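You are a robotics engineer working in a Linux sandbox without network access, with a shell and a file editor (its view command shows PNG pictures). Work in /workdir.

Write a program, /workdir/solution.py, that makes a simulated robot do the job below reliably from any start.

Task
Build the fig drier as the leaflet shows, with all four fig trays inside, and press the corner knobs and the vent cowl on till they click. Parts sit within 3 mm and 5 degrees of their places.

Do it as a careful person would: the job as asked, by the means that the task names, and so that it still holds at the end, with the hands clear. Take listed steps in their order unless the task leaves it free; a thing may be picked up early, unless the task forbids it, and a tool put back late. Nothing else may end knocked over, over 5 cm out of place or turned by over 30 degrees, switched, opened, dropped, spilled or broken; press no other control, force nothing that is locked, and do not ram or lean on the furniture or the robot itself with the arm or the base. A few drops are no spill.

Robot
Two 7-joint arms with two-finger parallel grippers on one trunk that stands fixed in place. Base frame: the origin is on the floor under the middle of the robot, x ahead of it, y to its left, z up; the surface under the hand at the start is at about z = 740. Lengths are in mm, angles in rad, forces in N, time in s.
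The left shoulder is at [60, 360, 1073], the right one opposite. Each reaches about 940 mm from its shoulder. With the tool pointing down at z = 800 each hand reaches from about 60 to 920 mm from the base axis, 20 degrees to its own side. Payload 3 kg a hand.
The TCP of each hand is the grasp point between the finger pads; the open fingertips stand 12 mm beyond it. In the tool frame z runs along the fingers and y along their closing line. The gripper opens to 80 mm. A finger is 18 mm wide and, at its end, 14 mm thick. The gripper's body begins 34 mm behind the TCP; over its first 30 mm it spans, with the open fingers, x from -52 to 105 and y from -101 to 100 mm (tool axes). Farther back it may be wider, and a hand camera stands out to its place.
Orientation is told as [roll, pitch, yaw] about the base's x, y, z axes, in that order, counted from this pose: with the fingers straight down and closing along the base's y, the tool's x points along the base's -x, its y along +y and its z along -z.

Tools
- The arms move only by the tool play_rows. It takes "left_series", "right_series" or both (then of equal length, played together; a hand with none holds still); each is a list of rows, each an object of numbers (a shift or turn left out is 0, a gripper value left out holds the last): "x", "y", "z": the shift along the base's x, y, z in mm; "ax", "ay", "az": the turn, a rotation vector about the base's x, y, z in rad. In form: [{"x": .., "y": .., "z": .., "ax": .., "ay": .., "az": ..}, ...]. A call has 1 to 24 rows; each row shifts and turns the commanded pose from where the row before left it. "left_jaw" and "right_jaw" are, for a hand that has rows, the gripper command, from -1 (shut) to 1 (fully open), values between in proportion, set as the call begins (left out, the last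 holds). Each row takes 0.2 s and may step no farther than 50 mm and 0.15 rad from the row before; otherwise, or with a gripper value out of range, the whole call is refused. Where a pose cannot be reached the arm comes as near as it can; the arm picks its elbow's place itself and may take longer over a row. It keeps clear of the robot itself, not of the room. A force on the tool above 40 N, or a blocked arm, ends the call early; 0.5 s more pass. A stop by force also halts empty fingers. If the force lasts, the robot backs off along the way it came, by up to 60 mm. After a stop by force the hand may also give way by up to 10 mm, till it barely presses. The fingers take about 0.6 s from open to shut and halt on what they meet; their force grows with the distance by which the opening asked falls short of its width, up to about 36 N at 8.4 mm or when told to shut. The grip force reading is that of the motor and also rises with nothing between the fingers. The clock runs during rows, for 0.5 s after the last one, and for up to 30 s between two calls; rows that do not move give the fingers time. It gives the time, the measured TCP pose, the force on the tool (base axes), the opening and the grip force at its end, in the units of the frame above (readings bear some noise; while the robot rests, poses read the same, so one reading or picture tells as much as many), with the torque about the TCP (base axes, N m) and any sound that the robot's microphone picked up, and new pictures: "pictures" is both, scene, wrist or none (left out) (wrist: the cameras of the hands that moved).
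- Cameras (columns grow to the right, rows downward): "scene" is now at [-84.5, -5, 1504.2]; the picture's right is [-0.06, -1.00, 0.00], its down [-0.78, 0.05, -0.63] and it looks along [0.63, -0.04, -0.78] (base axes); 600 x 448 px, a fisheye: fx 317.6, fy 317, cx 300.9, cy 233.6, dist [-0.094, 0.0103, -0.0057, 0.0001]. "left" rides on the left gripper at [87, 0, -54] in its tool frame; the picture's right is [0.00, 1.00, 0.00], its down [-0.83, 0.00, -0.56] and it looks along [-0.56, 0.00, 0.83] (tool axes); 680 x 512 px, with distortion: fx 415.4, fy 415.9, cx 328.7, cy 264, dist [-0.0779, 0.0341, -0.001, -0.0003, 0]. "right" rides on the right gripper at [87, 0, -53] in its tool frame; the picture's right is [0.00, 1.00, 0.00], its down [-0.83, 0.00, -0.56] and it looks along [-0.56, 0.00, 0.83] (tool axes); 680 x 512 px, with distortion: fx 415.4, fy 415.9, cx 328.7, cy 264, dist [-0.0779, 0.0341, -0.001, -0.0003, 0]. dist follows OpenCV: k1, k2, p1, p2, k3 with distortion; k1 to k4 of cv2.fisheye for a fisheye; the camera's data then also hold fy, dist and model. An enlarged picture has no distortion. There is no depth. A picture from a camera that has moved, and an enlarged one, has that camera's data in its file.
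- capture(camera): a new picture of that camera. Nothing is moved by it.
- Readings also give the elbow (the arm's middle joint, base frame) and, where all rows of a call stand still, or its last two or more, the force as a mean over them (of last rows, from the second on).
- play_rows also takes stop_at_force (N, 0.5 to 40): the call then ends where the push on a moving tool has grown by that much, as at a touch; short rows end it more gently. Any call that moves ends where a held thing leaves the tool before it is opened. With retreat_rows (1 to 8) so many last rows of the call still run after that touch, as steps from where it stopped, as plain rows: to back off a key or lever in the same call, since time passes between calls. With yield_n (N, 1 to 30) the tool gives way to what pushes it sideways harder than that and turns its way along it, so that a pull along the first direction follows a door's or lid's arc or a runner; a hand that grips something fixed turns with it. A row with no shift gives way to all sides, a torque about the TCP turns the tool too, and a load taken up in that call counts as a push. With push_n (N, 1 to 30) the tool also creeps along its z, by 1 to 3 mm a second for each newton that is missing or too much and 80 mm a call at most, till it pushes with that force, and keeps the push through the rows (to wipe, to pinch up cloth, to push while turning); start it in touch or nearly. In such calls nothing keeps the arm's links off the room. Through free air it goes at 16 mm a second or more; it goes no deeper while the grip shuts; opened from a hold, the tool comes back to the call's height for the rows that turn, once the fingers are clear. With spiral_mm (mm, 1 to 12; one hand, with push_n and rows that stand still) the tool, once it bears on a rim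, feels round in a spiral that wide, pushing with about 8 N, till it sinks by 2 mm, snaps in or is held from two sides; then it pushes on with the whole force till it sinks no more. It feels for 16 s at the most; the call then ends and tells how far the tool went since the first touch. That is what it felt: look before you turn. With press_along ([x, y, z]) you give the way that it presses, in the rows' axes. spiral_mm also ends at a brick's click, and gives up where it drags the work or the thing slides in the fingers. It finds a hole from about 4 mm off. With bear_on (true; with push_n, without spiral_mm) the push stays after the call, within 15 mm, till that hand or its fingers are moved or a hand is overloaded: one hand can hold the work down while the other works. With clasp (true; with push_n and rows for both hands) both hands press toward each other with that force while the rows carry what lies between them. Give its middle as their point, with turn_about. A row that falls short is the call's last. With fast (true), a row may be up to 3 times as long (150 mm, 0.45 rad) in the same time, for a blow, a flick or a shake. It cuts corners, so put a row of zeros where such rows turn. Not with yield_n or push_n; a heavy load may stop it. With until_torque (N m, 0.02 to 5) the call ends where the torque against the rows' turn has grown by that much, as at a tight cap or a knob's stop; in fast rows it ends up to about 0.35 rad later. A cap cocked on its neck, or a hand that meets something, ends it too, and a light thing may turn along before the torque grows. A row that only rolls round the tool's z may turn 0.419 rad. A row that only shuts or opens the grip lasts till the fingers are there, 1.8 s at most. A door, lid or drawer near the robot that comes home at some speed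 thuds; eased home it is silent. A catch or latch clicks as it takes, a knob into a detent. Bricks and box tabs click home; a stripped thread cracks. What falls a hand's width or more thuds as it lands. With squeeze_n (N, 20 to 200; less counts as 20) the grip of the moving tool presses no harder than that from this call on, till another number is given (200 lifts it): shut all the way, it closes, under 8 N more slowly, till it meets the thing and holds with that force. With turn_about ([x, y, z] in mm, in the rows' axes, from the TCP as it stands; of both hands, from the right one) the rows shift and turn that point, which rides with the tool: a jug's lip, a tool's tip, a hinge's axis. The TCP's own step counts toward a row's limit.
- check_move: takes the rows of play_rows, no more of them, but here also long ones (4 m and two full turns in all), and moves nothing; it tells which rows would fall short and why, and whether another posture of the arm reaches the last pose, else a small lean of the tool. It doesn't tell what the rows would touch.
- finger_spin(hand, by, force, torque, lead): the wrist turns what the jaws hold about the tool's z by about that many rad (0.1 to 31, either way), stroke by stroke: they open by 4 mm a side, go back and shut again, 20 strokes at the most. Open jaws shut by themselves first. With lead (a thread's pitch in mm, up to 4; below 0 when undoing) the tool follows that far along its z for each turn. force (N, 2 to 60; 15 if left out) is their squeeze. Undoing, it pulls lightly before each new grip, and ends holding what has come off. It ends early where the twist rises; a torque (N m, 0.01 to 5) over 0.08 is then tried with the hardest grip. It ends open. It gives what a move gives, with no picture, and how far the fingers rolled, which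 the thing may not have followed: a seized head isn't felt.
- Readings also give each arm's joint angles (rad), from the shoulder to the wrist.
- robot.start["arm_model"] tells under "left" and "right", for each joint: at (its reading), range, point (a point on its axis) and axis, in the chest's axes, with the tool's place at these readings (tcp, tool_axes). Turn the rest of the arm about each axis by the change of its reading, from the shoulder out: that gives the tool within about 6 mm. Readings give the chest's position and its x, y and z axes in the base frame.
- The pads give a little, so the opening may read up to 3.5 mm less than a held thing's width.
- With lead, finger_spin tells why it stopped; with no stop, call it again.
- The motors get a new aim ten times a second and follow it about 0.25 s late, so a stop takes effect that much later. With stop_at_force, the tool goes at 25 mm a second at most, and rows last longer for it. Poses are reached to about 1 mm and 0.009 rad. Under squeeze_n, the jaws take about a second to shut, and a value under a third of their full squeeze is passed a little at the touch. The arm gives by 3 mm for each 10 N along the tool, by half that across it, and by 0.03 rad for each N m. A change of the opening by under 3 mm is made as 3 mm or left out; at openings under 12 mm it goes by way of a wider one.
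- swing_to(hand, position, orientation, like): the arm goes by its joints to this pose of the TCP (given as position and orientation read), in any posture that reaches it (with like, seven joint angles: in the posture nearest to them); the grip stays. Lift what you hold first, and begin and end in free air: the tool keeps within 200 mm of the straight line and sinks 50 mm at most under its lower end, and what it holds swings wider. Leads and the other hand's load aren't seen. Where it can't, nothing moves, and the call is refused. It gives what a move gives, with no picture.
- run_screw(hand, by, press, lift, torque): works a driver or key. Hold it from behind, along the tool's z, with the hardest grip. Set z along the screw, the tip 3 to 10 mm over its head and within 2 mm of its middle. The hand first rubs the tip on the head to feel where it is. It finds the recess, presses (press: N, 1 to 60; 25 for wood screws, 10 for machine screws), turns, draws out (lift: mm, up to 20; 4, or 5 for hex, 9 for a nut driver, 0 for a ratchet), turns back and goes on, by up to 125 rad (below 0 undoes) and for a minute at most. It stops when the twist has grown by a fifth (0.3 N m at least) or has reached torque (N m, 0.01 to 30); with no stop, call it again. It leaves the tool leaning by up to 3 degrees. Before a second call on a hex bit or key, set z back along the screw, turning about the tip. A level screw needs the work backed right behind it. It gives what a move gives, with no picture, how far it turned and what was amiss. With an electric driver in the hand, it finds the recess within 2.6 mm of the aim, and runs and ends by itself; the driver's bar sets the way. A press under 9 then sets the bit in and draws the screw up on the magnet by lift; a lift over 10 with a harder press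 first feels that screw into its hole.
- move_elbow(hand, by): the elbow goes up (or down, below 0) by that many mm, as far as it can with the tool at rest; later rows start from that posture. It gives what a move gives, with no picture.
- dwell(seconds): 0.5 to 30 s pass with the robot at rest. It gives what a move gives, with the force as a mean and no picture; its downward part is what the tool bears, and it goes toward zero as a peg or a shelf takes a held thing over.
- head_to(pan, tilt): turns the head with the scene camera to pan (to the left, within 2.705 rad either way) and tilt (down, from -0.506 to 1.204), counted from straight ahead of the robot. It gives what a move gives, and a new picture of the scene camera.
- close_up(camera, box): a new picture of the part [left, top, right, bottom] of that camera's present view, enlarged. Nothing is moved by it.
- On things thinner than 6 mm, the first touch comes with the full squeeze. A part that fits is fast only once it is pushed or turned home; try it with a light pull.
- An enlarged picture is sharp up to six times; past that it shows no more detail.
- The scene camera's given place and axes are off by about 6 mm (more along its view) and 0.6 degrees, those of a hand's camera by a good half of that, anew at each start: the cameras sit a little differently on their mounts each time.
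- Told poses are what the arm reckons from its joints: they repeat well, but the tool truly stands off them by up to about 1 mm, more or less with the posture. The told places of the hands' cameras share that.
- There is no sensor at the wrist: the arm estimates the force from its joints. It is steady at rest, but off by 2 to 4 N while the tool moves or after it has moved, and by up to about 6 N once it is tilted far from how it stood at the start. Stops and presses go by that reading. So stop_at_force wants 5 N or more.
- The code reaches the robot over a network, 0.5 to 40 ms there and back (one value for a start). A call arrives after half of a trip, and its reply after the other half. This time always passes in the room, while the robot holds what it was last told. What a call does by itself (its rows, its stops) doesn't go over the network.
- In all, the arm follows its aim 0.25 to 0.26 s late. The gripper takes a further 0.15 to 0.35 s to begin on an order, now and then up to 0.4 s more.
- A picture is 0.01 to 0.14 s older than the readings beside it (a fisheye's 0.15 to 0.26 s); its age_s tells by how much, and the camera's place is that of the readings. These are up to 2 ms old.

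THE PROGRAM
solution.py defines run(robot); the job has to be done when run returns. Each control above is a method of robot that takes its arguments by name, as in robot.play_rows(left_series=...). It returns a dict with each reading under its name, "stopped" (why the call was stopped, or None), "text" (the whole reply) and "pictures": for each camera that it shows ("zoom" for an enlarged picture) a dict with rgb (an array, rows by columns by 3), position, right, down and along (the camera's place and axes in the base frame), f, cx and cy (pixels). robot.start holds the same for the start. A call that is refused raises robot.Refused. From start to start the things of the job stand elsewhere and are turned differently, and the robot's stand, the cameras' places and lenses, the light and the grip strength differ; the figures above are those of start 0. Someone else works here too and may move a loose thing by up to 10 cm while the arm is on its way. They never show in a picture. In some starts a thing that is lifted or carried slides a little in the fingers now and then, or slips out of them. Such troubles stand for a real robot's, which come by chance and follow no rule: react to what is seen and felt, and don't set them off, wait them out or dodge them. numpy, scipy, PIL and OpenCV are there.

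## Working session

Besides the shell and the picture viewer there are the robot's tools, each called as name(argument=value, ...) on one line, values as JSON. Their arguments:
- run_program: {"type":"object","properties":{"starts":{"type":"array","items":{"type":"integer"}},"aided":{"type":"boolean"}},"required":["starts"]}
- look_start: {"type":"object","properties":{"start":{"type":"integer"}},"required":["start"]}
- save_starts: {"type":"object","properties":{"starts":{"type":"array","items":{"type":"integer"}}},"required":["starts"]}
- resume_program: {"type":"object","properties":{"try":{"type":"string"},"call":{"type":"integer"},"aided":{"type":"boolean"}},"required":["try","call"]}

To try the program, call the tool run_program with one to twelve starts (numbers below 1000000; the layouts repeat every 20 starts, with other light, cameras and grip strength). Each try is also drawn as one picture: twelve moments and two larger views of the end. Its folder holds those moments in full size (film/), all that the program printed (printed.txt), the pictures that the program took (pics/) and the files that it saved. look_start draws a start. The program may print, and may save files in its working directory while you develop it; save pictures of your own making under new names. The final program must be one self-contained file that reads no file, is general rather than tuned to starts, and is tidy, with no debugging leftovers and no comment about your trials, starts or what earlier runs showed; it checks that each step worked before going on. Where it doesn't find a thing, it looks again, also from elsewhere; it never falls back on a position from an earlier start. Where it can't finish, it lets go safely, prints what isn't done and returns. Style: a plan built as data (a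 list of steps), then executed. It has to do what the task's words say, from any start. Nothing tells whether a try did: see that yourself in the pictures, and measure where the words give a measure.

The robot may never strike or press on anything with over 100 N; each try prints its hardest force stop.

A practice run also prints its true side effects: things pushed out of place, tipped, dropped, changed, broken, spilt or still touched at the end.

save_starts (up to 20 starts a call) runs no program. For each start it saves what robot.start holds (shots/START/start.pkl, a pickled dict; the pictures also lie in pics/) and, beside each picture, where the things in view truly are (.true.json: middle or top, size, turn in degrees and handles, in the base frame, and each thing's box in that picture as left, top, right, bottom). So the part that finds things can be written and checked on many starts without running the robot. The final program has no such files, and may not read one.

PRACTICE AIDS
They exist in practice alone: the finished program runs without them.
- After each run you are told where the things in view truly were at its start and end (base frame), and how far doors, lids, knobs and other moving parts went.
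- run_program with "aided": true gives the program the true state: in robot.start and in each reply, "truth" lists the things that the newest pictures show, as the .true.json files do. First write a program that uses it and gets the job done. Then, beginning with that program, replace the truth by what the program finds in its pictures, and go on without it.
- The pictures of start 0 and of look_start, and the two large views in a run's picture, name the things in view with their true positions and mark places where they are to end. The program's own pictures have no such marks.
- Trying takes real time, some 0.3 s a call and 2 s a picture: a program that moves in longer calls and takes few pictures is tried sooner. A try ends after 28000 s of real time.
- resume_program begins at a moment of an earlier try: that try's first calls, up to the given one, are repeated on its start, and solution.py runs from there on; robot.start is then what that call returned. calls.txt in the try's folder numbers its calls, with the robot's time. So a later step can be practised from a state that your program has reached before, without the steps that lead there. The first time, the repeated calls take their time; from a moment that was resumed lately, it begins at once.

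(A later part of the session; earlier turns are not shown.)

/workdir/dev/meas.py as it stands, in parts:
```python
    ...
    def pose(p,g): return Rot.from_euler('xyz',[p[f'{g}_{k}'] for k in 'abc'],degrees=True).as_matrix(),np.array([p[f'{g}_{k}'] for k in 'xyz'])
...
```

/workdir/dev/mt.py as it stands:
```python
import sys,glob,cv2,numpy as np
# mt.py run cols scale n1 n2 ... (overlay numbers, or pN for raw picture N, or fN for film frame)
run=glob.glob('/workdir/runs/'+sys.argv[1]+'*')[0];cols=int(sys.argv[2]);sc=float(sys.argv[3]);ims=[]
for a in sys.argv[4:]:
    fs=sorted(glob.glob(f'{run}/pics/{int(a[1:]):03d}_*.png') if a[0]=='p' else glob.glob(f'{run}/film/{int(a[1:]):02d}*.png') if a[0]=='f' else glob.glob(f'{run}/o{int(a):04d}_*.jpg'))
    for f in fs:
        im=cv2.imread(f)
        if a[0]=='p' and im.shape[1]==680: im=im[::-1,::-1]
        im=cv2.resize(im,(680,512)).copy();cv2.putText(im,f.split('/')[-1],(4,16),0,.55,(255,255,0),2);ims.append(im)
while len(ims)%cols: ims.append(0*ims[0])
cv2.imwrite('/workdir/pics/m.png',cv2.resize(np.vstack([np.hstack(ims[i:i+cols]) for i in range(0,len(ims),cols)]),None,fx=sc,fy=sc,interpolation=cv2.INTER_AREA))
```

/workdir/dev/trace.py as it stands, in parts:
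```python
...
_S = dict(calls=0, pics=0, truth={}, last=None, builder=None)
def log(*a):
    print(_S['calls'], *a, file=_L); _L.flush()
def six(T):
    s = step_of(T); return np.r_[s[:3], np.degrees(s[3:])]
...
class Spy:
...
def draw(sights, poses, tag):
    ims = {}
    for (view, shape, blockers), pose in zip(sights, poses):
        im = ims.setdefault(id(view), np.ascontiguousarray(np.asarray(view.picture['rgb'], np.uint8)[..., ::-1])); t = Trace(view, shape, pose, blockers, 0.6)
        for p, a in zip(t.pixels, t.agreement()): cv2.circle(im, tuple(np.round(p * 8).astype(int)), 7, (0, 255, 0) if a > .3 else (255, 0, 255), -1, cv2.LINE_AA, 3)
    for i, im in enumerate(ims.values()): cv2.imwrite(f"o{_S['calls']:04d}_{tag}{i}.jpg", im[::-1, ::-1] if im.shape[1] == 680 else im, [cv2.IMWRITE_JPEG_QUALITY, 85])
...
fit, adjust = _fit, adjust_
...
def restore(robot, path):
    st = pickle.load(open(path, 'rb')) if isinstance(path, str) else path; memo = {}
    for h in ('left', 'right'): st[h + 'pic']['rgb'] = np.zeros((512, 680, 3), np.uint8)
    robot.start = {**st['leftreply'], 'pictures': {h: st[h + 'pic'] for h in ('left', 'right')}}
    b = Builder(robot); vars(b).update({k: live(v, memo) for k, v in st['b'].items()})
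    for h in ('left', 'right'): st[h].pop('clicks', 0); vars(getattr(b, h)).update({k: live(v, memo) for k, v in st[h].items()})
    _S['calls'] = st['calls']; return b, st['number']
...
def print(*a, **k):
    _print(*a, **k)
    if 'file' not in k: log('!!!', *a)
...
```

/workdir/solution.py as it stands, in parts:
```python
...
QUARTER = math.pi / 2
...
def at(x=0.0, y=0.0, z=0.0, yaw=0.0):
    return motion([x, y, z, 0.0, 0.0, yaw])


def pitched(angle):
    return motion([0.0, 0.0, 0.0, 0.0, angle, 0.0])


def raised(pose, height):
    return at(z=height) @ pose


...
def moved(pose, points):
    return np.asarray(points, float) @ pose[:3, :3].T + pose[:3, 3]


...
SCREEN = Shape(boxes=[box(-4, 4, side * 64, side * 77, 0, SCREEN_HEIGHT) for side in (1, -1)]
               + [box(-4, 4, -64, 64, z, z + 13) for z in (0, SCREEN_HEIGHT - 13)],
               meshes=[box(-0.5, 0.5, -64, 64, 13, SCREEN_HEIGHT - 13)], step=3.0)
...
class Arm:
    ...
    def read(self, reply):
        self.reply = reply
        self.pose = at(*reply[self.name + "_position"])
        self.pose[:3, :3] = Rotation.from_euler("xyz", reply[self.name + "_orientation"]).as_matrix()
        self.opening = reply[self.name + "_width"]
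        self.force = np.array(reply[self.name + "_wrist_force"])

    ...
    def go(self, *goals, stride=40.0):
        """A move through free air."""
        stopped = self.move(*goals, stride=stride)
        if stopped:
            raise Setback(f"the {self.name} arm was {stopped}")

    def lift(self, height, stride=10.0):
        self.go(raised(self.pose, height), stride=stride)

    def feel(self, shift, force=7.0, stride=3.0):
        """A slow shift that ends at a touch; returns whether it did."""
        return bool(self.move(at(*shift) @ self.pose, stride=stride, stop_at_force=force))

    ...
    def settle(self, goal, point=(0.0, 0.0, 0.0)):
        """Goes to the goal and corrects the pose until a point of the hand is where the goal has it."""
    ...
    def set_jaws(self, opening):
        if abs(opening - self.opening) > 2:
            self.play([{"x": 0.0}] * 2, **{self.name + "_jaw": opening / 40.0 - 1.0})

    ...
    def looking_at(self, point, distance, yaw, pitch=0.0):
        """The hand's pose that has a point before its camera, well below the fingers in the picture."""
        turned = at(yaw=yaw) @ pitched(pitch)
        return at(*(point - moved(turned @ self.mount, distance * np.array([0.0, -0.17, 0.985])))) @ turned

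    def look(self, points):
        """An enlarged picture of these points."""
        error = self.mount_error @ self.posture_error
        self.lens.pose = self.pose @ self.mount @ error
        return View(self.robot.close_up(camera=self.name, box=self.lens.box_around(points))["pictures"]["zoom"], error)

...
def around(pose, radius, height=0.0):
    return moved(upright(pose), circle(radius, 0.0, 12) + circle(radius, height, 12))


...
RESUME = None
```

```bash
cd /workdir && cat > dev/lc.sh <<'EOF'
#!/bin/bash
# lc.sh run fromcall tocall [grep]
awk -v a=$2 -v b=$3 '$1>=a && $1<=b' /workdir/runs/$1*/log.txt | grep -E "${4:-.}" | sed -E 's/\] F \[/ F[/; s/, / /g; s/ +/ /g; s/stopped in //; s/; the commanded pose.*//' | cut -c1-${W:-210}
EOF
chmod +x dev/lc.sh; dev/lc.sh 015_start4 92 116; echo; dev/lc.sh 015_start5 286 292;  dev/lc.sh 015_start5 333 346; echo; dev/lc.sh 015_start7 161 166; dev/lc.sh 015_start7 355 366
```

```text
92 set_jaws<pick r t157.3 2 [0. 0. 0.] -> [778.2 -226.1 976.1] [0.002 0.004 0.002 F[-0.6 0.1 0.5] w 39.6 
93 pick<take r t158.5 3 [ 36.3 -4.9 -41. ] -> [814.9 -231.3 935.2] [0.002 -0.004 -0.007 F[0.0 -0.2 -0.4] w 39.6 
94 fit sight<pick FRAME q=0.79 [834.7 -231.8 763.8 -0.0 0.0 -90.3] d [0.7 0.1 -0.3 -0.1 0.0 0.0] true [835.0 -236.0] z748.0 yaw90.0 tilt0
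95 settle<pick r t159.4 1 [ -0.1 -0.5 -13.4] -> [814.9 -230.9 921.9] [0.003 0.005 -0.007 F[0.7 -1.8 0.7] w 39.6 
96 settle<pick r t160.1 1 [ 0. -1. 0.] -> [815.0 -232.6 921.7] [0.002 0.005 -0.007 F[-0.2 -0.4 0.4] w 39.6 
97 settle<pick r t160.8 1 [0. 1. 0.] -> [814.8 -231.5 922.0] [0.002 0.005 -0.007 F[0.1 -3.7 1.2] w 39.6 
98 feel<pick r t162.4 5 [ 0. 0. -22.] -> [814.9 -231.6 900.0] [0.002 0.005 -0.007 F[-0.4 -1.2 -0.1] w 39.6 
99 set_jaws<pick r t163.7 2 [0. 0. 0.] -> [815.0 -231.5 900.0] [0.002 0.005 -0.007 F[-0.4 -1.2 0.0] w 15.6 
100 pick<take r t164.8 3 [ 0. 0. 30.] -> [814.5 -231.7 929.7] [0.002 0.007 -0.007 F[0.1 -1.3 -2.6] w 15.6 
101 travel<line_up r t168.1 13 [-158.2 267.9 157.1] -> [656.5 36.7 1086.5] [-0.002 -0.007 -0.035 F[0.0 -0.6 -1.9] w 15.6 
103 adj line_up FRAME n1 q 0.77 0.83 0.73 0.86 [-0.7 1.1 -0.0 0.2 0.1 -0.5] [-0.2 -1.0 0.3 0.4 -0.2 -0.1] at [677.8 35.6 951.0 0.7 -0.3 -92.1] rel [84.4 -1.3 209.8 0.6 -1.3 -179.6] true [677.0 30.0] z934.0 yaw8
104 travel<line_up r t169.9 5 [ 0.1 0.3 -162.5] -> [656.0 37.0 924.1] [-0.007 0.007 -0.047 F[0.5 -0.4 -0.4] w 15.6 
106 adj line_up FRAME n1 q 0.94 0.87 0.69 0.69 [0.2 -0.9 0.5 -0.1 -0.1 0.4] [0.1 -0.3 -0.6 -0.0 -0.0 0.1] at [675.4 34.7 787.8 -0.1 0.1 -92.7] rel [83.6 0.7 45.9 0.0 -0.1 179.4] true [676.0 29.0] z772.0 yaw88.0
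107 settle<engage r t171.2 1 [ 0.6 0.1 -10.9] -> [656.5 37.0 913.0] [-0.007 0.009 -0.031 F[-0.7 -0.3 0.1] w 0.0 STOP row 1 (right hand): the held thing left the tool
108 set_jaws<let_go r t172.7 2 [0. 0. 0.] -> [656.5 37.0 913.1] [-0.007 0.009 -0.031 F[-0.6 -0.3 0.1] w 40.1 
108 !!! peg side frame 1 into the base: the side frame slipped out of the fingers
109 withdraw<travel r t176.6 13 [-144.5 -336.6 301.8] -> [512.6 -299.0 1214.2] [0.002 -0.447 0.997 F[0.5 -2.3 -1.1] w 40.1 
110 travel<visit l t179.3 10 [ 101.7 -164.9 -227.2] -> [614.8 37.7 986.7] [0.002 -0.009 -0.028 F[-1.4 -0.6 1.5] w 79.9 
111 fit sight<visit FRAME q=0.38 [674.5 36.6 773.0 0.1 0.1 -91.6] d [-1.6 -1.2 -3.7 0.2 0.1 0.2] true [676.0 30.0] z744.0 yaw88.0 tilt0
112 withdraw<park r t183.5 12 [-182.6 -321. -164.2] -> [331.1 -621.0 1050.6] [0.0 -0.005 0.005 F[-0.8 -0.1 0.0] w 40.1 
113 withdraw<park l t188.4 18 [-284.8 582.3 63.3] -> [330.3 619.3 1050.5] [0.0 0.002 -0.004 F[-1.2 -0.4 0.2] w 79.9 

286 fit sight<pick TRAY q=0.56 [833.7 445.3 741.8 -0.1 0.1 105.5] d [0.9 0.1 0.9 0.0 0.1 -0.1] true [834.0 445.0] z740.0 yaw106.0 tilt0
287 settle<pick l t423.4 1 [ -1.2 0.9 -13. ] -> [778.4 430.3 780.3] [-0.002 -0.003 -1.304 F[0.3 -0.9 -0.8] w 27.5 
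288 feel<pick l t424.9 5 [ 0. 0. -22.] -> [778.7 430.0 758.0] [-0.002 -0.003 -1.304 F[0.8 0.2 -0.7] w 27.5 
289 set_jaws<pick l t426.2 2 [0. 0. 0.] -> [778.7 430.0 758.1] [-0.002 -0.004 -1.297 F[0.3 0.5 -1.1] w 6.4 
290 pick<take l t427.4 3 [ 0. 0. 30.] -> [778.2 429.7 787.7] [-0.002 -0.004 -1.295 F[-0.3 0.1 -1.1] w 0.0 STOP row 3 (left hand): the held thing left the tool
291 set_jaws<let_go l t428.5 2 [0. 0. 0.] -> [778.2 429.8 787.7] [-0.002 -0.004 -1.295 F[-0.3 -0.1 -1.2] w 28.0 
291 !!! slide fig tray 4 in: the fig tray slipped out of the fingers
292 travel<visit l t430.8 9 [ 38.5 73.1 187.6] -> [816.0 503.0 974.9] [-0.004 -0.004 -1.295 F[0.6 -0.3 -0.7] w 28.0 
333 withdraw<travel l t489.9 10 [-42.1 251.2 264.7] -> [498.5 260.3 1214.7] [0.002 -0.451 -0.998 F[1.6 0.9 -0.8] w 80.0 
334 travel<visit r t492.9 12 [ 275.4 13.6 -238.3] -> [772.5 -228.7 976.0] [0.002 0.004 -0.007 F[-0.8 0.2 1.2] w 28.0 
335 fit sight<visit SCREEN q=0.73 [833.6 -230.2 745.5 -0.2 0.0 90.0] d [-1.0 -1.2 0.2 -0.1 0.1 0.1] true [835.0 -230.0] z745.0 yaw0.0 tilt0
336 pick<take r t494.6 4 [ 60.9 -1.2 -55.5] -> [833.4 -230.1 920.4] [-0.009 -0.007 0.0 F[-0.4 1.3 0.5] w 28.0 
337 fit sight<pick SCREEN q=0.72 [835.7 -229.4 744.8 -0.2 -0.3 90.2] d [0.7 -2.1 -0.7 -0.3 -0.2 0.2] true [835.0 -230.0] z745.0 yaw0.0 tilt0
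338 settle<pick r t495.5 1 [ 1.4 0.6 -13.6] -> [834.2 -229.1 906.2] [0.002 -0.007 0.009 F[-0.4 0.7 -0.3] w 28.0 
339 settle<pick r t496.2 1 [1. 0. 1.] -> [835.2 -229.3 906.9] [0.002 -0.007 0.009 F[0.2 1.2 0.2] w 28.0 
340 feel<pick r t497.7 5 [ 0. 0. -22.] -> [835.1 -229.2 885.4] [0.002 -0.007 0.009 F[-0.7 0.5 1.2] w 28.0 
341 set_jaws<pick r t499.2 2 [0. 0. 0.] -> [835.1 -229.2 885.4] [0.002 -0.007 0.009 F[-0.7 0.6 1.3] w 6.8 
342 pick<take r t500.3 3 [ 0. 0. 30.] -> [835.0 -229.5 914.9] [0.002 -0.007 0.009 F[-0.5 0.6 -0.8] w 6.8 
343 travel<line_up r t501.5 18 [-240.6 240.9 175.6] -> [835.2 -229.4 1015.2] [0.002 -0.007 0.009 F[-0.3 1.7 0.4] w 0.0 STOP row 3 (right hand): the held thing left the tool
344 set_jaws<let_go r t502.8 2 [0. 0. 0.] -> [835.2 -229.4 1015.2] [0.002 -0.007 0.009 F[-0.2 1.8 0.5] w 28.0 
344 !!! slide the front screen down: the fly screen slipped out of the fingers
345 travel<visit r t504.5 5 [-59. -0.3 50.5] -> [776.2 -229.9 1065.8] [-0.004 0.0 0.009 F[0.8 1.5 1.1] w 28.0 
346 fit sight<visit SCREEN q=0.33 [827.8 -238.1 874.9 1.2 -2.0 86.0] d [-8.9 8.5 -0.2 -0.1 -1.9 -4.5] true [836.0 -161.0] z762.0 yaw-5.0 tilt90

161 settle<pick l t255.0 1 [ 0. 0. -1.] -> [640.4 496.2 779.0] [0.0 0.0 -0.049 F[-0.1 0.3 0.7] w 27.9 
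162 settle<pick l t255.7 1 [0. 0. 1.] -> [640.6 496.4 780.0] [0.0 0.0 -0.049 F[-1.5 0.7 -0.2] w 27.9 
163 feel<pick l t257.2 5 [ 0. 0. -22.] -> [640.0 496.4 757.9] [0.0 0.0 -0.051 F[-0.1 0.4 0.9] w 27.9 
164 set_jaws<pick l t258.5 2 [0. 0. 0.] -> [640.0 496.4 758.0] [0.0 0.0 -0.049 F[-0.1 0.6 1.9] w 6.3 
165 pick<take l t259.6 3 [ 0. 0. 30.] -> [639.8 496.9 788.0] [0.0 0.0 -0.051 F[0.9 0.2 -0.6] w 0.0 STOP row 3 (left hand): the held thing left the tool
166 set_jaws<let_go l t260.9 2 [0. 0. 0.] -> [639.8 496.9 788.1] [0.0 0.0 -0.051 F[0.8 0.3 -0.4] w 27.9 
166 !!! slide fig tray 1 in: the fig tray slipped out of the fingers
355 travel<visit r t509.0 12 [ 2.4 -379.4 25.3] -> [661.1 -350.1 974.3] [0.0 0.005 0.117 F[0.4 0.4 -0.5] w 59.7 
356 fit candidates<visit KNOB q=0.43 [721.5 -342.9 739.4 0.0 0.0 -173.4] d [0.6 -0.3 -0.2 0.0 0.0 0.0] true [723.0 -344.0] z740.0 yaw140.0 tilt0
357 set_jaws<pick r t510.2 2 [0. 0. 0.] -> [661.2 -349.8 974.4] [0.0 0.005 0.119 F[0.7 0.8 -0.2] w 41.7 
358 pick<shift r t512.1 7 [ 60.3 6.9 -185. ] -> [721.9 -342.5 790.2] [-0.002 -0.005 0.119 F[-0.1 0.2 0.2] w 41.7 
359 fit sight<pick KNOB q=0.76 [722.5 -342.5 738.6 0.0 0.0 156.8] d [-0.7 -0.8 -0.8 0.0 -0.0 0.0] true [723.0 -344.0] z740.0 yaw140.0 tilt0
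360 settle<pick r t512.9 1 [ 0.6 0. -14.6] -> [722.5 -342.2 775.2] [0.0 0.005 0.119 F[0.9 0.2 0.6] w 41.7 
361 feel<pick r t514.4 5 [ 0. 0. -22.] -> [722.6 -342.8 753.6] [0.0 0.004 0.119 F[-0.2 1.0 2.6] w 41.7 
362 set_jaws<pick r t515.7 2 [0. 0. 0.] -> [722.6 -342.8 753.5] [0.0 0.004 0.119 F[-0.1 1.1 2.7] w 21.3 
363 pick<shift r t516.8 3 [ 0. 0. 30.] -> [722.2 -342.8 783.2] [0.0 0.005 0.119 F[0.9 0.7 -1.8] w 21.3 
364 travel<put_down r t519.1 17 [-124.4 382.5 163.7] -> [678.8 -209.7 974.4] [-0.002 0.003 0.202 F[0.7 -0.7 -0.3] w 0.0 STOP row 9 (right hand): the held thing left the tool
365 set_jaws<let_go r t520.6 2 [0. 0. 0.] -> [678.8 -209.6 974.6] [-0.002 0.003 0.202 F[0.3 0.5 0.3] w 42.3 
365 !!! set corner knob 1 on its peg: the corner knob slipped out of the fingers
366 travel<visit r t523.3 5 [-58.8 -12.2 54.8] -> [619.9 -222.3 1029.4] [-0.002 0.001 0.202 F[1.5 0.8 0.3] w 42.3 
```

View /workdir/runs/015_start5/film.png

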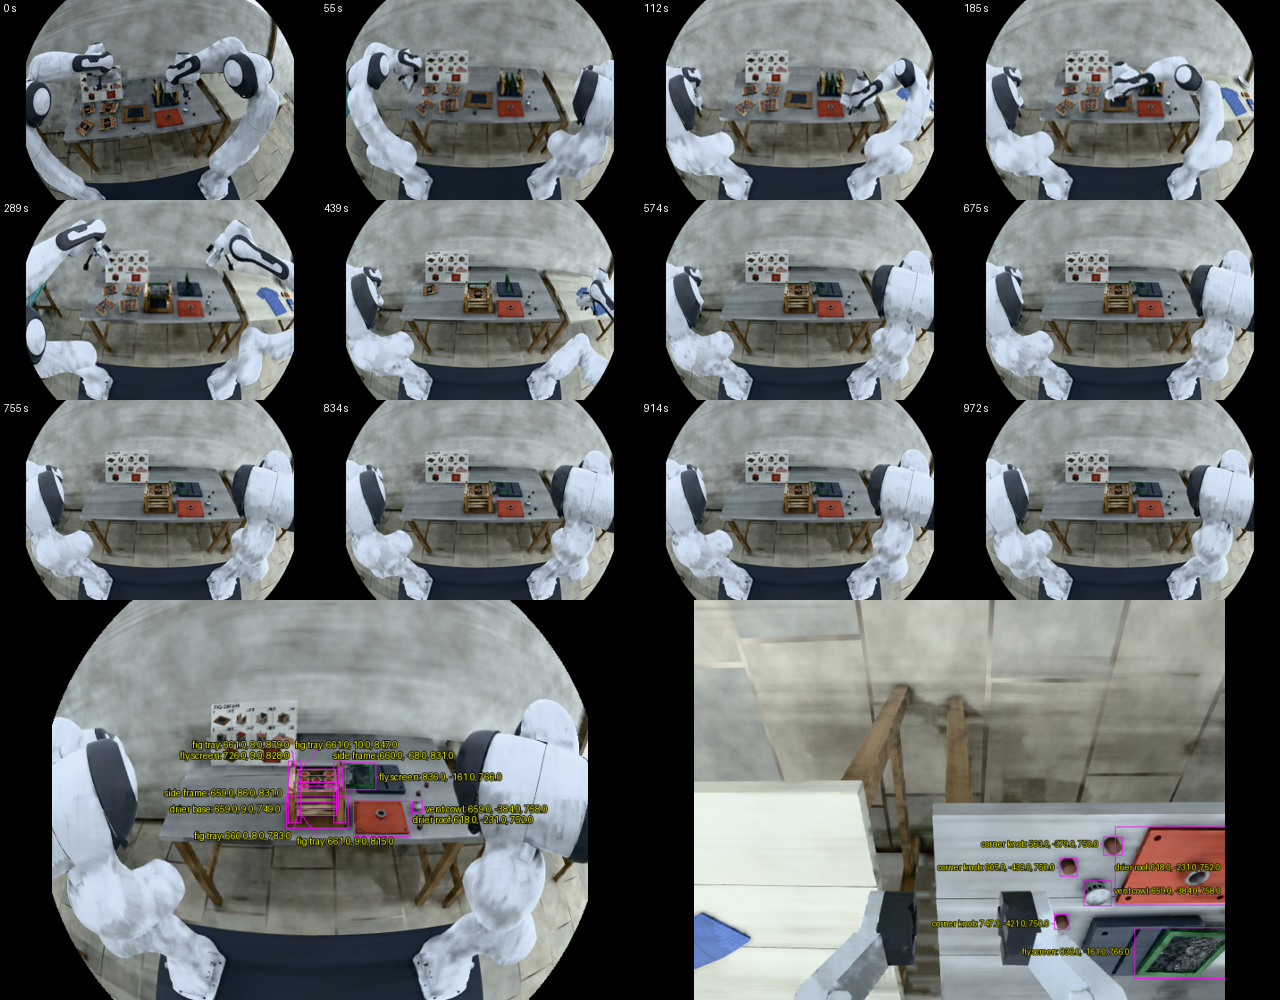

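```bash
cd /workdir && dev/lc.sh 015_start4 180 325 "=====|adj|!!!|fit|STOP" | tail -32; echo; dev/lc.sh 015_start0 440 470 "=====|adj|!!!|fit|STOP"; dev/lc.sh 015_start6 120 140 "=====|adj|!!!|fit|STOP"
```

```text
180 !!! peg side frame 1 into the base: no side frame could be taken
183 fit sight<visit FRAME q=0.40 [674.5 37.3 771.9 0.1 0.3 -91.6] d [-2.2 -1.3 -4.7 0.1 0.2 0.2] true [676.0 30.0] z744.0 yaw88.0 tilt0
192 fit sight<visit FRAME q=0.40 [674.6 38.1 773.5 -0.2 0.5 -91.6] d [-3.1 -1.2 -3.1 -0.2 0.2 0.2] true [676.0 30.0] z744.0 yaw88.0 tilt0
201 fit sight<visit FRAME q=0.40 [674.2 37.5 773.3 -0.2 0.5 -91.5] d [-2.5 -1.5 -3.3 -0.2 0.2 0.3] true [676.0 30.0] z744.0 yaw88.0 tilt0
210 fit sight<visit FRAME q=0.38 [669.3 38.0 776.4 0.0 -0.3 -91.5] d [-2.8 -6.5 -0.3 0.5 -0.1 0.3] true [676.0 30.0] z744.0 yaw88.0 tilt0
219 fit sight<visit FRAME q=0.40 [669.2 38.2 774.9 -0.0 0.6 -91.7] d [-3.0 -6.6 -1.8 -0.2 0.4 0.0] true [676.0 30.0] z744.0 yaw88.0 tilt0
228 fit sight<visit FRAME q=0.42 [669.9 38.8 776.5 0.0 -0.3 -90.9] d [-3.6 -5.9 -0.1 0.5 -0.2 0.8] true [676.0 30.0] z744.0 yaw88.0 tilt0
231 fit sight<pick FRAME q=0.47 [673.1 37.0 768.9 0.9 -0.3 -92.1] d [1.7 3.3 -7.6 0.5 0.5 -1.2] true [676.0 30.0] z744.0 yaw88.0 tilt0
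240 adj line_up FRAME n2 q 0.88 0.82 0.86 0.77 [0.8 0.1 -1.1 -0.0 -0.1 0.1] [4.3 -0.7 -10.1 0.6 0.6 0.0] at [679.5 35.9 779.4 0.2 0.9 -92.1] rel [84.2 -3.6 38.5 -0.9 -0.6 179.9] true [680.0 28.0] z763.0 yaw88.0
247 adj engage FRAME n1 q 0.89 0.83 0.83 0.78 [0.2 0.2 -0.8 0.0 -0.1 0.0] [0.2 -0.5 -0.0 0.0 0.0 -0.2] at [676.4 35.2 770.8 0.2 0.2 -92.0] rel [83.3 -0.7 30.4 0.0 0.2 179.9] true [677.0 29.0] z756.0 yaw88.0 til
251 adj line_up FRAME n1 q 0.92 0.79 0.86 0.77 [0.2 0.3 -0.4 0.0 -0.1 0.0] [-0.0 0.2 -0.3 0.0 0.1 0.0] at [674.3 36.7 787.6 0.2 0.7 -91.7] rel [84.6 1.3 47.5 0.3 0.3 -179.8] true [676.0 29.0] z773.0 yaw89.0 til
258 adj engage FRAME n1 q 0.85 0.90 0.84 0.77 [-0.1 -0.4 0.3 -0.1 0.0 -0.0] [-0.1 -0.1 0.0 0.0 0.0 0.1] at [675.4 36.6 766.0 0.1 0.6 -92.1] rel [84.5 0.4 25.7 -0.3 -0.4 179.8] true [676.0 29.0] z751.0 yaw88.0 t
263 adj is_seated FRAME n1 q 0.88 0.80 0.84 0.71 [0.4 0.3 -0.6 0.1 -0.0 0.0] [-0.3 -0.0 -0.3 0.0 -0.2 -0.1] at [675.9 36.4 758.0 0.0 0.1 -92.1] rel [83.9 -0.3 18.3 0.3 0.2 179.9] true [676.0 30.0] z744.0 yaw88.
263 ===== 6 peg side frame 2 into the base 434s
266 fit sight<visit FRAME q=0.75 [834.9 -391.2 763.1 -0.0 -0.1 89.7] d [-4.2 3.6 1.3 -0.1 -0.0 -0.2] true [835.0 -384.0] z748.0 yaw-90.0 tilt0
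268 fit sight<pick FRAME q=0.80 [834.7 -391.5 763.6 -0.1 -0.0 89.7] d [-0.3 0.2 0.5 0.0 0.1 0.0] true [835.0 -384.0] z748.0 yaw-90.0 tilt0
275 adj line_up FRAME n1 q 0.73 0.90 0.70 0.66 [-1.4 -1.3 2.0 -0.1 0.4 -0.1] [0.1 -0.8 0.5 0.2 -0.3 -0.0] at [670.1 -132.1 952.4 -0.0 -0.5 88.0] rel [-83.7 1.1 211.0 -0.4 -0.4 0.1] true [670.0 -125.0] z936.0 ya
278 adj line_up FRAME n1 q 0.75 0.86 0.72 0.63 [0.2 0.5 1.0 -0.1 -0.0 0.1] [-0.4 -0.2 0.2 -0.0 -0.1 -0.1] at [671.7 -132.1 788.0 -0.1 -0.2 87.9] rel [-83.5 -1.2 45.6 -0.2 -0.2 -0.1] true [672.0 -124.0] z772.0 y
283 adj engage FRAME n1 q 0.79 0.93 0.75 0.70 [-0.3 -0.1 -0.2 0.1 0.0 -0.1] [0.0 -0.1 0.3 -0.1 -0.0 0.1] at [671.0 -132.7 769.0 -0.0 0.4 87.9] rel [-83.8 -0.5 26.7 0.2 0.2 0.0] true [672.0 -125.0] z752.0 yaw-92
288 adj is_seated FRAME n1 q 0.76 0.83 0.73 0.66 [0.0 -0.2 -0.2 0.0 0.0 -0.0] [0.2 -0.5 -0.2 -0.2 -0.1 0.1] at [671.0 -132.6 760.1 -0.1 -0.0 88.0] rel [-83.8 -0.4 18.0 -0.2 -0.1 0.1] true [672.0 -125.0] z744.0 
288 ===== 7 slide the back screen down 461s
290 fit sight<visit SCREEN q=0.70 [835.6 -281.3 745.3 0.1 -0.1 89.9] d [0.3 2.9 0.4 -0.0 -0.2 -0.1] true [835.0 -280.0] z745.0 yaw0.0 tilt0
293 fit sight<pick SCREEN q=0.83 [835.7 -279.8 745.8 -0.1 -0.1 89.9] d [1.4 -0.0 0.5 -0.1 0.1 -0.0] true [835.0 -280.0] z745.0 yaw0.0 tilt0
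301 adj line_up SCREEN n1 q 0.75 0.86 0.68 0.70 [0.6 -0.0 -0.6 -0.1 -0.1 -0.0] [-2.0 0.4 -3.8 -0.3 -0.1 -0.2] at [743.2 -50.9 946.6 -0.1 0.2 177.3] rel [-0.0 -69.5 205.3 0.1 0.1 89.5] true [743.0 -50.0] z945.0 
308 adj engage SCREEN n1 q 0.77 0.89 0.67 0.67 [-0.7 -0.4 -0.1 -0.0 -0.0 -0.1] [-0.1 -0.1 -0.1 -0.0 0.1 0.0] at [741.5 -50.7 893.7 -0.6 0.1 177.9] rel [1.0 -67.5 152.4 -0.3 0.3 90.1] true [741.0 -49.0] z892.0 y
316 adj is_seated SCREEN n1 q 0.80 0.87 0.69 0.58 [-0.0 0.3 0.8 0.0 -0.1 -0.1] [-4.6 -1.2 0.1 -0.5 2.0 -0.0] at [745.8 -50.7 759.3 -3.2 -0.8 177.7] rel [1.3 -72.0 17.4 -1.9 1.3 90.0] true [740.0 -51.0] z758.0 y
318 feel<press_with_fingertips r t546.6 20 [ 0. 0. -40.] -> [740.8 -49.6 910.5] [0.007 -0.002 1.536 F[-0.5 -0.9 2.4] w 0.0 STOP touch row 13 
323 adj is_seated SCREEN n1 q 0.76 0.88 0.68 0.56 [0.1 -0.1 0.2 -0.0 -0.0 0.0] [0.2 0.7 0.1 0.3 -0.1 -0.0] at [745.5 -51.4 759.5 -3.0 -0.3 177.7] rel [0.4 -71.8 17.3 -1.6 1.5 90.0] true [740.0 -51.0] z758.0 yaw
323 !!! slide the back screen down: the fly screen does not sit in its place
325 fit sight<visit SCREEN q=0.88 [739.8 -50.6 759.5 1.0 -0.3 177.8] d [5.8 -0.6 0.3 0.0 -2.6 0.0] true [740.0 -51.0] z758.0 yaw88.0 tilt0

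440 ===== 20 set corner knob 4 on its peg 566s
442 fit candidates<visit KNOB q=0.55 [920.9 -466.6 740.1 -0.0 0.0 -70.8] d [3.9 1.2 -0.1 -0.0 0.0 0.0] true [921.0 -467.0] z740.0 yaw43.0 tilt0
445 fit sight<pick KNOB q=0.66 [921.2 -466.4 738.9 0.0 -0.0 175.5] d [-0.3 -0.2 -1.2 -0.0 -0.0 0.0] true [921.0 -467.0] z740.0 yaw43.0 tilt0
453 adj sight_load KNOB n1 q 0.72 [-0.1 -0.9 -0.3 -0.0 2.3 -0.0] at [641.4 -67.6 932.9 2.9 -0.9 -173.9] true [641.0 -69.0] z933.0 yaw55.0 tilt3
460 fit sight<visit KNOB q=0.00 [639.8 -68.4 907.9 0.0 -0.0 -173.9] d [0.7 -0.8 -0.0 0.0 0.0 -0.0] true [640.0 -70.0] z908.0 yaw55.0 tilt0
121 adj engage FRAME n1 q 0.66 0.67 0.79 0.67 [0.1 -0.1 0.0 -0.0 0.0 -0.0] [-0.2 -0.2 0.5 0.1 0.0 -0.1] at [604.9 12.3 765.8 -0.3 0.4 92.6] rel [-84.2 -0.5 26.5 0.2 0.1 -0.1] true [606.0 19.0] z752.0 yaw-87.0 t
126 adj is_seated FRAME n1 q 0.63 0.57 0.77 0.70 [-0.3 -0.1 -0.1 0.0 0.1 0.0] [-0.4 -0.6 -0.4 0.0 -0.2 -0.2] at [605.1 12.1 756.8 -0.2 0.0 92.5] rel [-84.0 -0.5 17.6 0.0 -0.3 -0.3] true [606.0 18.0] z744.0 yaw-
126 ===== 7 slide the back screen down 195s
129 fit sight<visit SCREEN q=0.44 [835.1 -188.4 744.5 0.1 -0.1 90.4] d [-5.1 2.7 -0.1 -0.0 -0.1 -1.7] true [835.0 -180.0] z745.0 yaw0.0 tilt0
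132 fit sight<pick SCREEN q=0.29 [838.4 -187.7 743.8 0.7 -0.2 91.1] d [0.7 -3.3 -0.7 0.3 -0.5 0.7] true [835.0 -180.0] z745.0 yaw0.0 tilt0
132 !!! slide the back screen down: the fly screen is not where it was
134 fit sight<visit SCREEN q=0.56 [832.2 -180.6 744.4 0.3 0.2 89.9] d [7.8 2.8 -0.1 0.3 0.1 -0.5] true [835.0 -180.0] z745.0 yaw0.0 tilt0
136 fit sight<pick SCREEN q=0.73 [834.0 -181.1 742.8 -0.1 0.1 89.6] d [-0.5 -1.8 -1.5 -0.3 0.2 -0.3] true [835.0 -180.0] z745.0 yaw0.0 tilt0
```

```bash
cd /workdir && cp runs/015_start0/o0460_KNOB0.jpg runs/015_start4/o9000_a.jpg; cp runs/015_start6/o0129_SCREEN0.jpg runs/015_start4/o9001_a.jpg; python3 dev/mt.py 015_start4 3 0.75 316 111 9000 9001 325
```

```text
(no output)
```

View /workdir/pics/m.png

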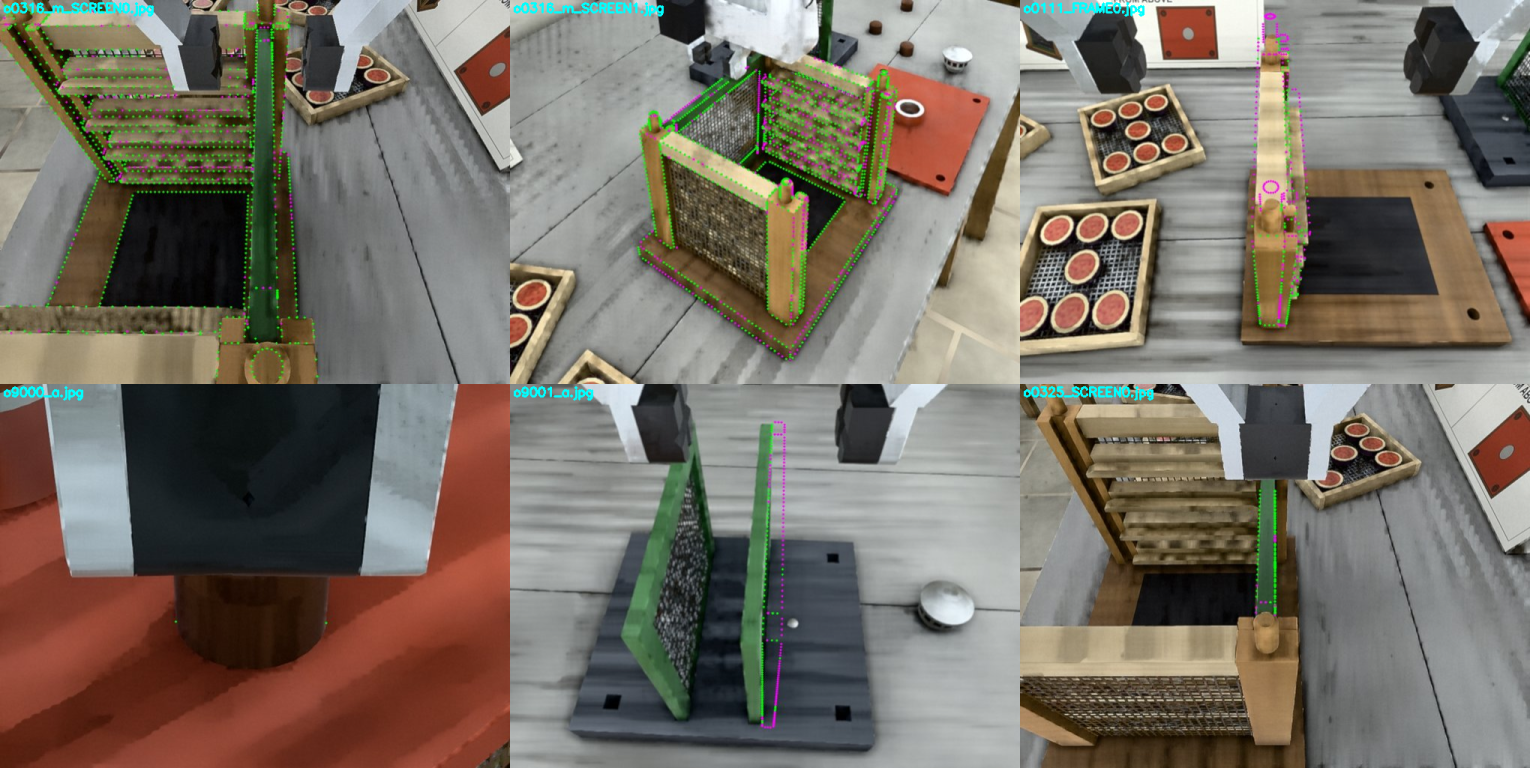

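```bash
cd /workdir && cat > dev/mx.sh <<'EOF'
#!/bin/bash
# mx.sh experiment.py state.pkl : traced build whose run() calls experiment(b, robot)
cd /workdir
( cat src/*.py dev/trace.py; echo "RESUME = '/workdir/$2'"; cat <<'PY'
def truth_of(robot, name):
    return [{k: t[k] for k in ('centre', 'foot_top_z', 'yaw', 'tilt')} for t in _S['last'] or [] if t['name'] == name]
def run(robot):
    first = robot.start; robot = Spy(robot)
    b, _ = restore(robot, RESUME); _S['calls'] = 0
    for arm in (b.left, b.right): arm.read(first)
    try: experiment(b, robot)
    except Exception: print(traceback.format_exc()[-900:])
PY
cat $1 ) > solution.py
python3 -m py_compile solution.py && rm -rf __pycache__
EOF
chmod +x dev/mx.sh
cat > dev/x_pinch.py <<'EOF'
def experiment(b, robot):
    arm = b.right
    flat = at(836, -161, 766, math.radians(-5)) @ at(yaw=QUARTER) @ pitched(QUARTER) @ at(z=-70)
    arm.set_jaws(80); views = []
    for yaw in (-0.8, 0.0, 0.9):
        arm.go(arm.looking_at(np.array([836, -161, 766.]), 300, yaw))
        views.append(arm.look(around(at(836, -161, 760), 150)))
    pose, q = fit(views, SCREEN, flat, (4, 4, 4, .05, .05, .05)); draw([(v, SCREEN, ()) for v in views], [pose] * 3, 'flat')
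    print(q, six(pose))
    r = robot.check_move(right_series=[{'x': 300.0}, {'ax': 1.0}])
    print({k: v for k, v in r.items() if k != 'pictures'})
    # near side bar
    side = 1 if moved(pose, (0, 70, 70))[0] < moved(pose, (0, -70, 70))[0] else -1
    p = moved(pose, (0, side * 70.5, 62))
    goal = at(p[0], p[1], p[2] + 12 + 0.5, math.radians(-5) + QUARTER)
    arm.set_jaws(30); arm.go(raised(goal, 120), raised(goal, 20)); arm.settle(raised(goal, 12))
    d = robot.dwell(seconds=2); print('empty', d['right_wrist_force'])
    print(arm.feel((0, 0, -18), 5, stride=1), arm.pose[2, 3] - goal[2, 3])
    arm.look(around(goal, 60, -20)); print(truth_of(robot, 'fly screen'))
    arm.set_jaws(0); print(arm.opening)
    arm.look(around(goal, 120, -20)); print(truth_of(robot, 'fly screen'))
    arm.lift(30, 3); arm.look(around(goal, 120, 0)); print(arm.opening, truth_of(robot, 'fly screen'))
    d = robot.dwell(seconds=5); print('held', d['right_wrist_force'], d['right_moment'])
    arm.look(around(goal, 120, 0)); print(arm.opening, truth_of(robot, 'fly screen'))
    arm.go(at(-60, 0, 60) @ arm.pose, stride=20); arm.go(arm.pose @ pitched(0.7), stride=20)
    arm.look(around(arm.pose, 160, 0)); print(arm.opening, truth_of(robot, 'fly screen'))
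    d = robot.dwell(seconds=10)
    arm.look(around(arm.pose, 160, 0)); print(arm.opening, truth_of(robot, 'fly screen'))
EOF
dev/mx.sh dev/x_pinch.py runs/015_start5/state12.pkl; sed -n 343,347p runs/015_start5/calls.txt
```

```text
343 501.5 s play_rows
344 502.8 s play_rows
345 504.5 s play_rows
346 504.5 s close_up
347 508.6 s play_rows
```

resume_program(try="015_start5", call=345, aided=true)

```text
start 5: the program ran to its end; ended at 537 s after 26 calls; force stops 0; side effects: drier side r is still touched; picture: runs/016_start5/film.png
truly, at the start (base frame, mm): drier base middle [709.0, 5.0, 749.0], turned -95.0 degrees; side frame middle [835.0, -186.0, 835.0], turned 90.0 degrees; side frame middle [835.0, -334.0, 835.0], turned -90.0 degrees; fly screen middle [835.0, -230.0, 815.0], turned 0.0 degrees; fly screen middle [835.0, -280.0, 815.0], turned 0.0 degrees; fig tray middle [643.0, 236.0, 749.0], turned -83.0 degrees; fig tray middle [632.0, 434.0, 749.0], turned 146.0 degrees; fig tray middle [818.0, 231.0, 749.0], turned -103.0 degrees; fig tray middle [834.0, 445.0, 749.0], turned 106.0 degrees; drier roof middle [618.0, -231.0, 752.0], turned -91.0 degrees; corner knob middle [567.0, 34.0, 750.0], turned 42.0 degrees; corner knob middle [605.0, -439.0, 750.0], turned -177.0 degrees; corner knob middle [747.0, -421.0, 750.0], turned 39.0 degrees; corner knob middle [804.0, -476.0, 750.0], turned 35.0 degrees; vent cowl middle [659.0, -384.0, 758.0], turned 81.0 degrees
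truly, at the end (base frame, mm): drier base middle [659.0, 9.0, 749.0], turned -90.0 degrees; side frame middle [659.0, 87.0, 831.0], turned 90.0 degrees; side frame middle [660.0, -67.0, 831.0], turned -90.0 degrees; fly screen middle [794.0, -180.0, 765.0], turned -4.0 degrees; fly screen middle [726.0, 11.0, 828.0], turned 90.0 degrees; fig tray middle [660.0, 9.0, 783.0], turned -90.0 degrees; fig tray middle [661.0, 9.0, 815.0], turned 90.0 degrees; fig tray middle [661.0, 10.0, 847.0], turned -90.0 degrees; fig tray middle [661.0, 10.0, 879.0], turned 90.0 degrees; drier roof middle [618.0, -231.0, 752.0], turned -91.0 degrees; corner knob middle [563.0, -379.0, 750.0], turned -22.0 degrees; vent cowl middle [659.0, -384.0, 758.0], turned 81.0 degrees
 'size': [140.0, 121.0, 18.0], 'yaw': -90.0, 'tilt': 0, 'foot_top_z': [838.0, 856.0]}, {'name': 'fig tray', 'centre': [661.0, 8.0, 879.0], 'size': [140.0, 121.0, 18.0], 'yaw': 90.0, 'tilt': 0, 'foot_top_z': [870.0, 888.0]}, {'name': 'drier roof', 'centre': [618.0, -231.0, 752.0], 'size': [200.0, 166.0, 24.0], 'yaw': -91.0, 'tilt': 0, 'foot_top_z': [740.0, 764.0]}, {'name': 'corner knob', 'centre': [563.0, -379.0, 750.0], 'size': [22.0, 22.0, 20.0], 'yaw': -22.0, 'tilt': 0, 'foot_top_z': [740.0, 760.0]}, {'name': 'corner knob', 'centre': [605.0, -439.0, 750.0], 'size': [22.0, 22.0, 20.0], 'yaw': -177.0, 'tilt': 0, 'foot_top_z': [740.0, 760.0]}, {'name': 'corner knob', 'centre': [747.0, -421.0, 750.0], 'size': [22.0, 22.0, 20.0], 'yaw': 39.0, 'tilt': 0, 'foot_top_z': [740.0, 760.0]}, {'name': 'corner knob', 'centre': [804.0, -476.0, 750.0], 'size': [22.0, 22.0, 20.0], 'yaw': 35.0, 'tilt': 0, 'foot_top_z': [740.0, 760.0]}, {'name': 'vent cowl', 'centre': [659.0, -384.0, 758.0], 'size': [42.0, 42.0, 36.0], 'yaw': 81.0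, 'tilt': 0, 'foot_top_z': [740.0, 776.0]}]}
empty [-0.3, 0.6, 0.6]
True 3.0913132753830723
[{'centre': [836.0, -161.0, 766.0], 'foot_top_z': [762.0, 770.0], 'yaw': -5.0, 'tilt': 90}, {'centre': [726.0, 9.0, 828.0], 'foot_top_z': [758.0, 898.0], 'yaw': 90.0, 'tilt': 0}]
13.0
[{'centre': [836.0, -161.0, 766.0], 'foot_top_z': [762.0, 770.0], 'yaw': -5.0, 'tilt': 90}, {'centre': [726.0, 9.0, 828.0], 'foot_top_z': [758.0, 898.0], 'yaw': 90.0, 'tilt': 0}]
13.0 [{'centre': [836.0, -161.0, 795.0], 'foot_top_z': [791.0, 800.0], 'yaw': -5.0, 'tilt': 90}, {'centre': [726.0, 9.0, 828.0], 'foot_top_z': [758.0, 898.0], 'yaw': 90.0, 'tilt': 0}]
held [0.5, 0.4, -0.8] [-0.03, 0.02, -0.06]
13.0 [{'centre': [836.0, -161.0, 795.0], 'foot_top_z': [791.0, 800.0], 'yaw': -5.0, 'tilt': 90}, {'centre': [726.0, 9.0, 828.0], 'foot_top_z': [758.0, 898.0], 'yaw': 90.0, 'tilt': 0}]
Traceback (most recent call last):
  File "solution.py", line 1653, in run
    try: experiment(b, robot)
         ~~~~~~~~~~^^^^^^^^^^
  File "solution.py", line 1679, in experiment
    arm.go(at(-60, 0, 60) @ arm.pose, stride=20); arm.go(arm.pose @ pitched(0.7), stride=20)
                                                  ~~~~~~^^^^^^^^^^^^^^^^^^^^^^^^^^^^^^^^^^^^
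  File "solution.py", line 681, in go
    raise Setback(f"the {self.name} arm was {stopped}")
<run_path>.Setback: the right arm was stopped in row 5 (right hand): the held thing left the tool; the commanded pose is now the measured one
```

```bash
cd /workdir && head -c 900 runs/016_start5/printed.txt; echo; dev/lc.sh 016 8 30; python3 dev/mt.py 016 3 0.7 7 p4 p5 p6; ls runs/016_start5/pics | head -20
```

```text
0.48162198066711426 [ 830.97 -230.44  764.64  -65.79   71.38   65.86]
{'stopped': None, 'text': 'right hand would fall short: row 1, 2 (row 1: the arm is stretched; short by 274.0 mm and 0.0 rad; no clear posture reaches the last pose from here)', 'right hand would fall short': 'row 1, 2 (row 1: the arm is stretched; short by 274.0 mm and 0.0 rad; no clear posture reaches the last pose from here)', 'truth': [{'name': 'drier base', 'centre': [659.0, 9.0, 749.0], 'size': [216.0, 180.0, 18.0], 'yaw': -90.0, 'tilt': 0, 'foot_top_z': [740.0, 758.0]}, {'name': 'side frame', 'centre': [659.0, 86.0, 831.0], 'size': [29.0, 160.0, 174.0], 'yaw': 90.0, 'tilt': 0, 'foot_top_z': [744.0, 918.0]}, {'name': 'side frame', 'centre': [660.0, -68.0, 831.0], 'size': [29.0, 160.0, 174.0], 'yaw': -90.0, 'tilt': 0, 'foot_top_z': [744.0, 918.0]}, {'name': 'fly screen', 'centre': [836.0, -161.0, 766.0], 'size': [
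8 !!! {'stopped': None 'text': 'right hand would fall short: row 1 2 (row 1: the arm is stretched; short by 274.0 mm and 0.0 rad; no clear posture reaches the last pose from here)' 'right hand would fall short'
9 set_jaws<experiment r t513.4 2 [0. 0. 0.] -> [811.9 -190.6 985.5] [0.0 0.004 0.899 F[-0.4 2.0 -0.1] w 29.8 
10 experiment<run r t515.5 8 [ -46.1 27.7 -188.3] -> [765.4 -162.5 797.8] [0.002 -0.002 1.48 F[-0.4 1.1 1.3] w 29.8 
11 settle<experiment r t516.3 1 [ 0.4 -0.4 -8.6] -> [766.3 -163.1 788.3] [0.002 0.0 1.485 F[-0.5 0.2 0.9] w 29.8 
12 settle<experiment r t517.0 1 [0. 0. 1.] -> [766.4 -163.8 789.6] [0.0 0.0 1.487 F[0.0 0.0 1.0] w 29.8 
13 settle<experiment r t517.7 1 [-1. 1. 0.] -> [765.1 -162.5 789.5] [0.0 0.0 1.487 F[-0.4 0.3 0.5] w 29.8 
14 settle<experiment r t518.4 1 [1. 0. 0.] -> [766.4 -162.4 789.6] [0.0 0.0 1.487 F[-0.8 0.6 0.1] w 29.8 
15 settle<experiment r t519.1 1 [-1. 0. 0.] -> [765.3 -162.4 789.4] [0.0 0.0 1.487 F[-0.4 0.6 0.6] w 29.8 
16 !!! empty [-0.3 0.6 0.6]
17 feel<experiment r t524.9 18 [ 0. 0. -18.] -> [765.9 -162.0 780.3] [-0.003 0.0 1.487 F[0.5 0.3 0.5] w 29.8 STOP touch row 14 
17 !!! True 3.0913132753830723
18 !!! [{'centre': [836.0 -161.0 766.0] 'foot_top_z': [762.0 770.0] 'yaw': -5.0 'tilt': 90} {'centre': [726.0 9.0 828.0] 'foot_top_z': [758.0 898.0] 'yaw': 90.0 'tilt': 0}]
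19 set_jaws<experiment r t526.2 2 [0. 0. 0.] -> [764.7 -162.0 780.3] [-0.005 0.0 1.487 F[1.0 0.0 0.6] w 13.0 
19 !!! 13.0
20 !!! [{'centre': [836.0 -161.0 766.0] 'foot_top_z': [762.0 770.0] 'yaw': -5.0 'tilt': 90} {'centre': [726.0 9.0 828.0] 'foot_top_z': [758.0 898.0] 'yaw': 90.0 'tilt': 0}]
21 experiment<run r t528.7 10 [ 0. 0. 30.] -> [764.8 -162.1 809.8] [-0.003 0.0 1.487 F[0.5 0.3 -0.7] w 13.0 
22 !!! 13.0 [{'centre': [836.0 -161.0 795.0] 'foot_top_z': [791.0 800.0] 'yaw': -5.0 'tilt': 90} {'centre': [726.0 9.0 828.0] 'foot_top_z': [758.0 898.0] 'yaw': 90.0 'tilt': 0}]
23 !!! held [0.5 0.4 -0.8] [-0.03 0.02 -0.06]
24 !!! 13.0 [{'centre': [836.0 -161.0 795.0] 'foot_top_z': [791.0 800.0] 'yaw': -5.0 'tilt': 90} {'centre': [726.0 9.0 828.0] 'foot_top_z': [758.0 898.0] 'yaw': 90.0 'tilt': 0}]
25 experiment<run r t535.8 5 [-60. 0. 60.] -> [704.2 -162.3 869.6] [0.0 0.002 1.487 F[0.8 1.0 0.1] w 13.0 
26 experiment<run r t537.3 5 [0. 0. 0.] -> [705.1 -162.7 870.3] [-0.002 0.588 1.484 F[0.1 0.0 2.2] w 0.0 STOP row 5 (right hand): the held thing left the tool
26 !!! Traceback (most recent call last):
389_zoom.json
389_zoom.png
391_zoom.json
391_zoom.png
393_zoom.json
393_zoom.png
404_zoom.json
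404_zoom.png
406_zoom.json
406_zoom.png
409_zoom.json
409_zoom.png
411_zoom.json
411_zoom.png
```

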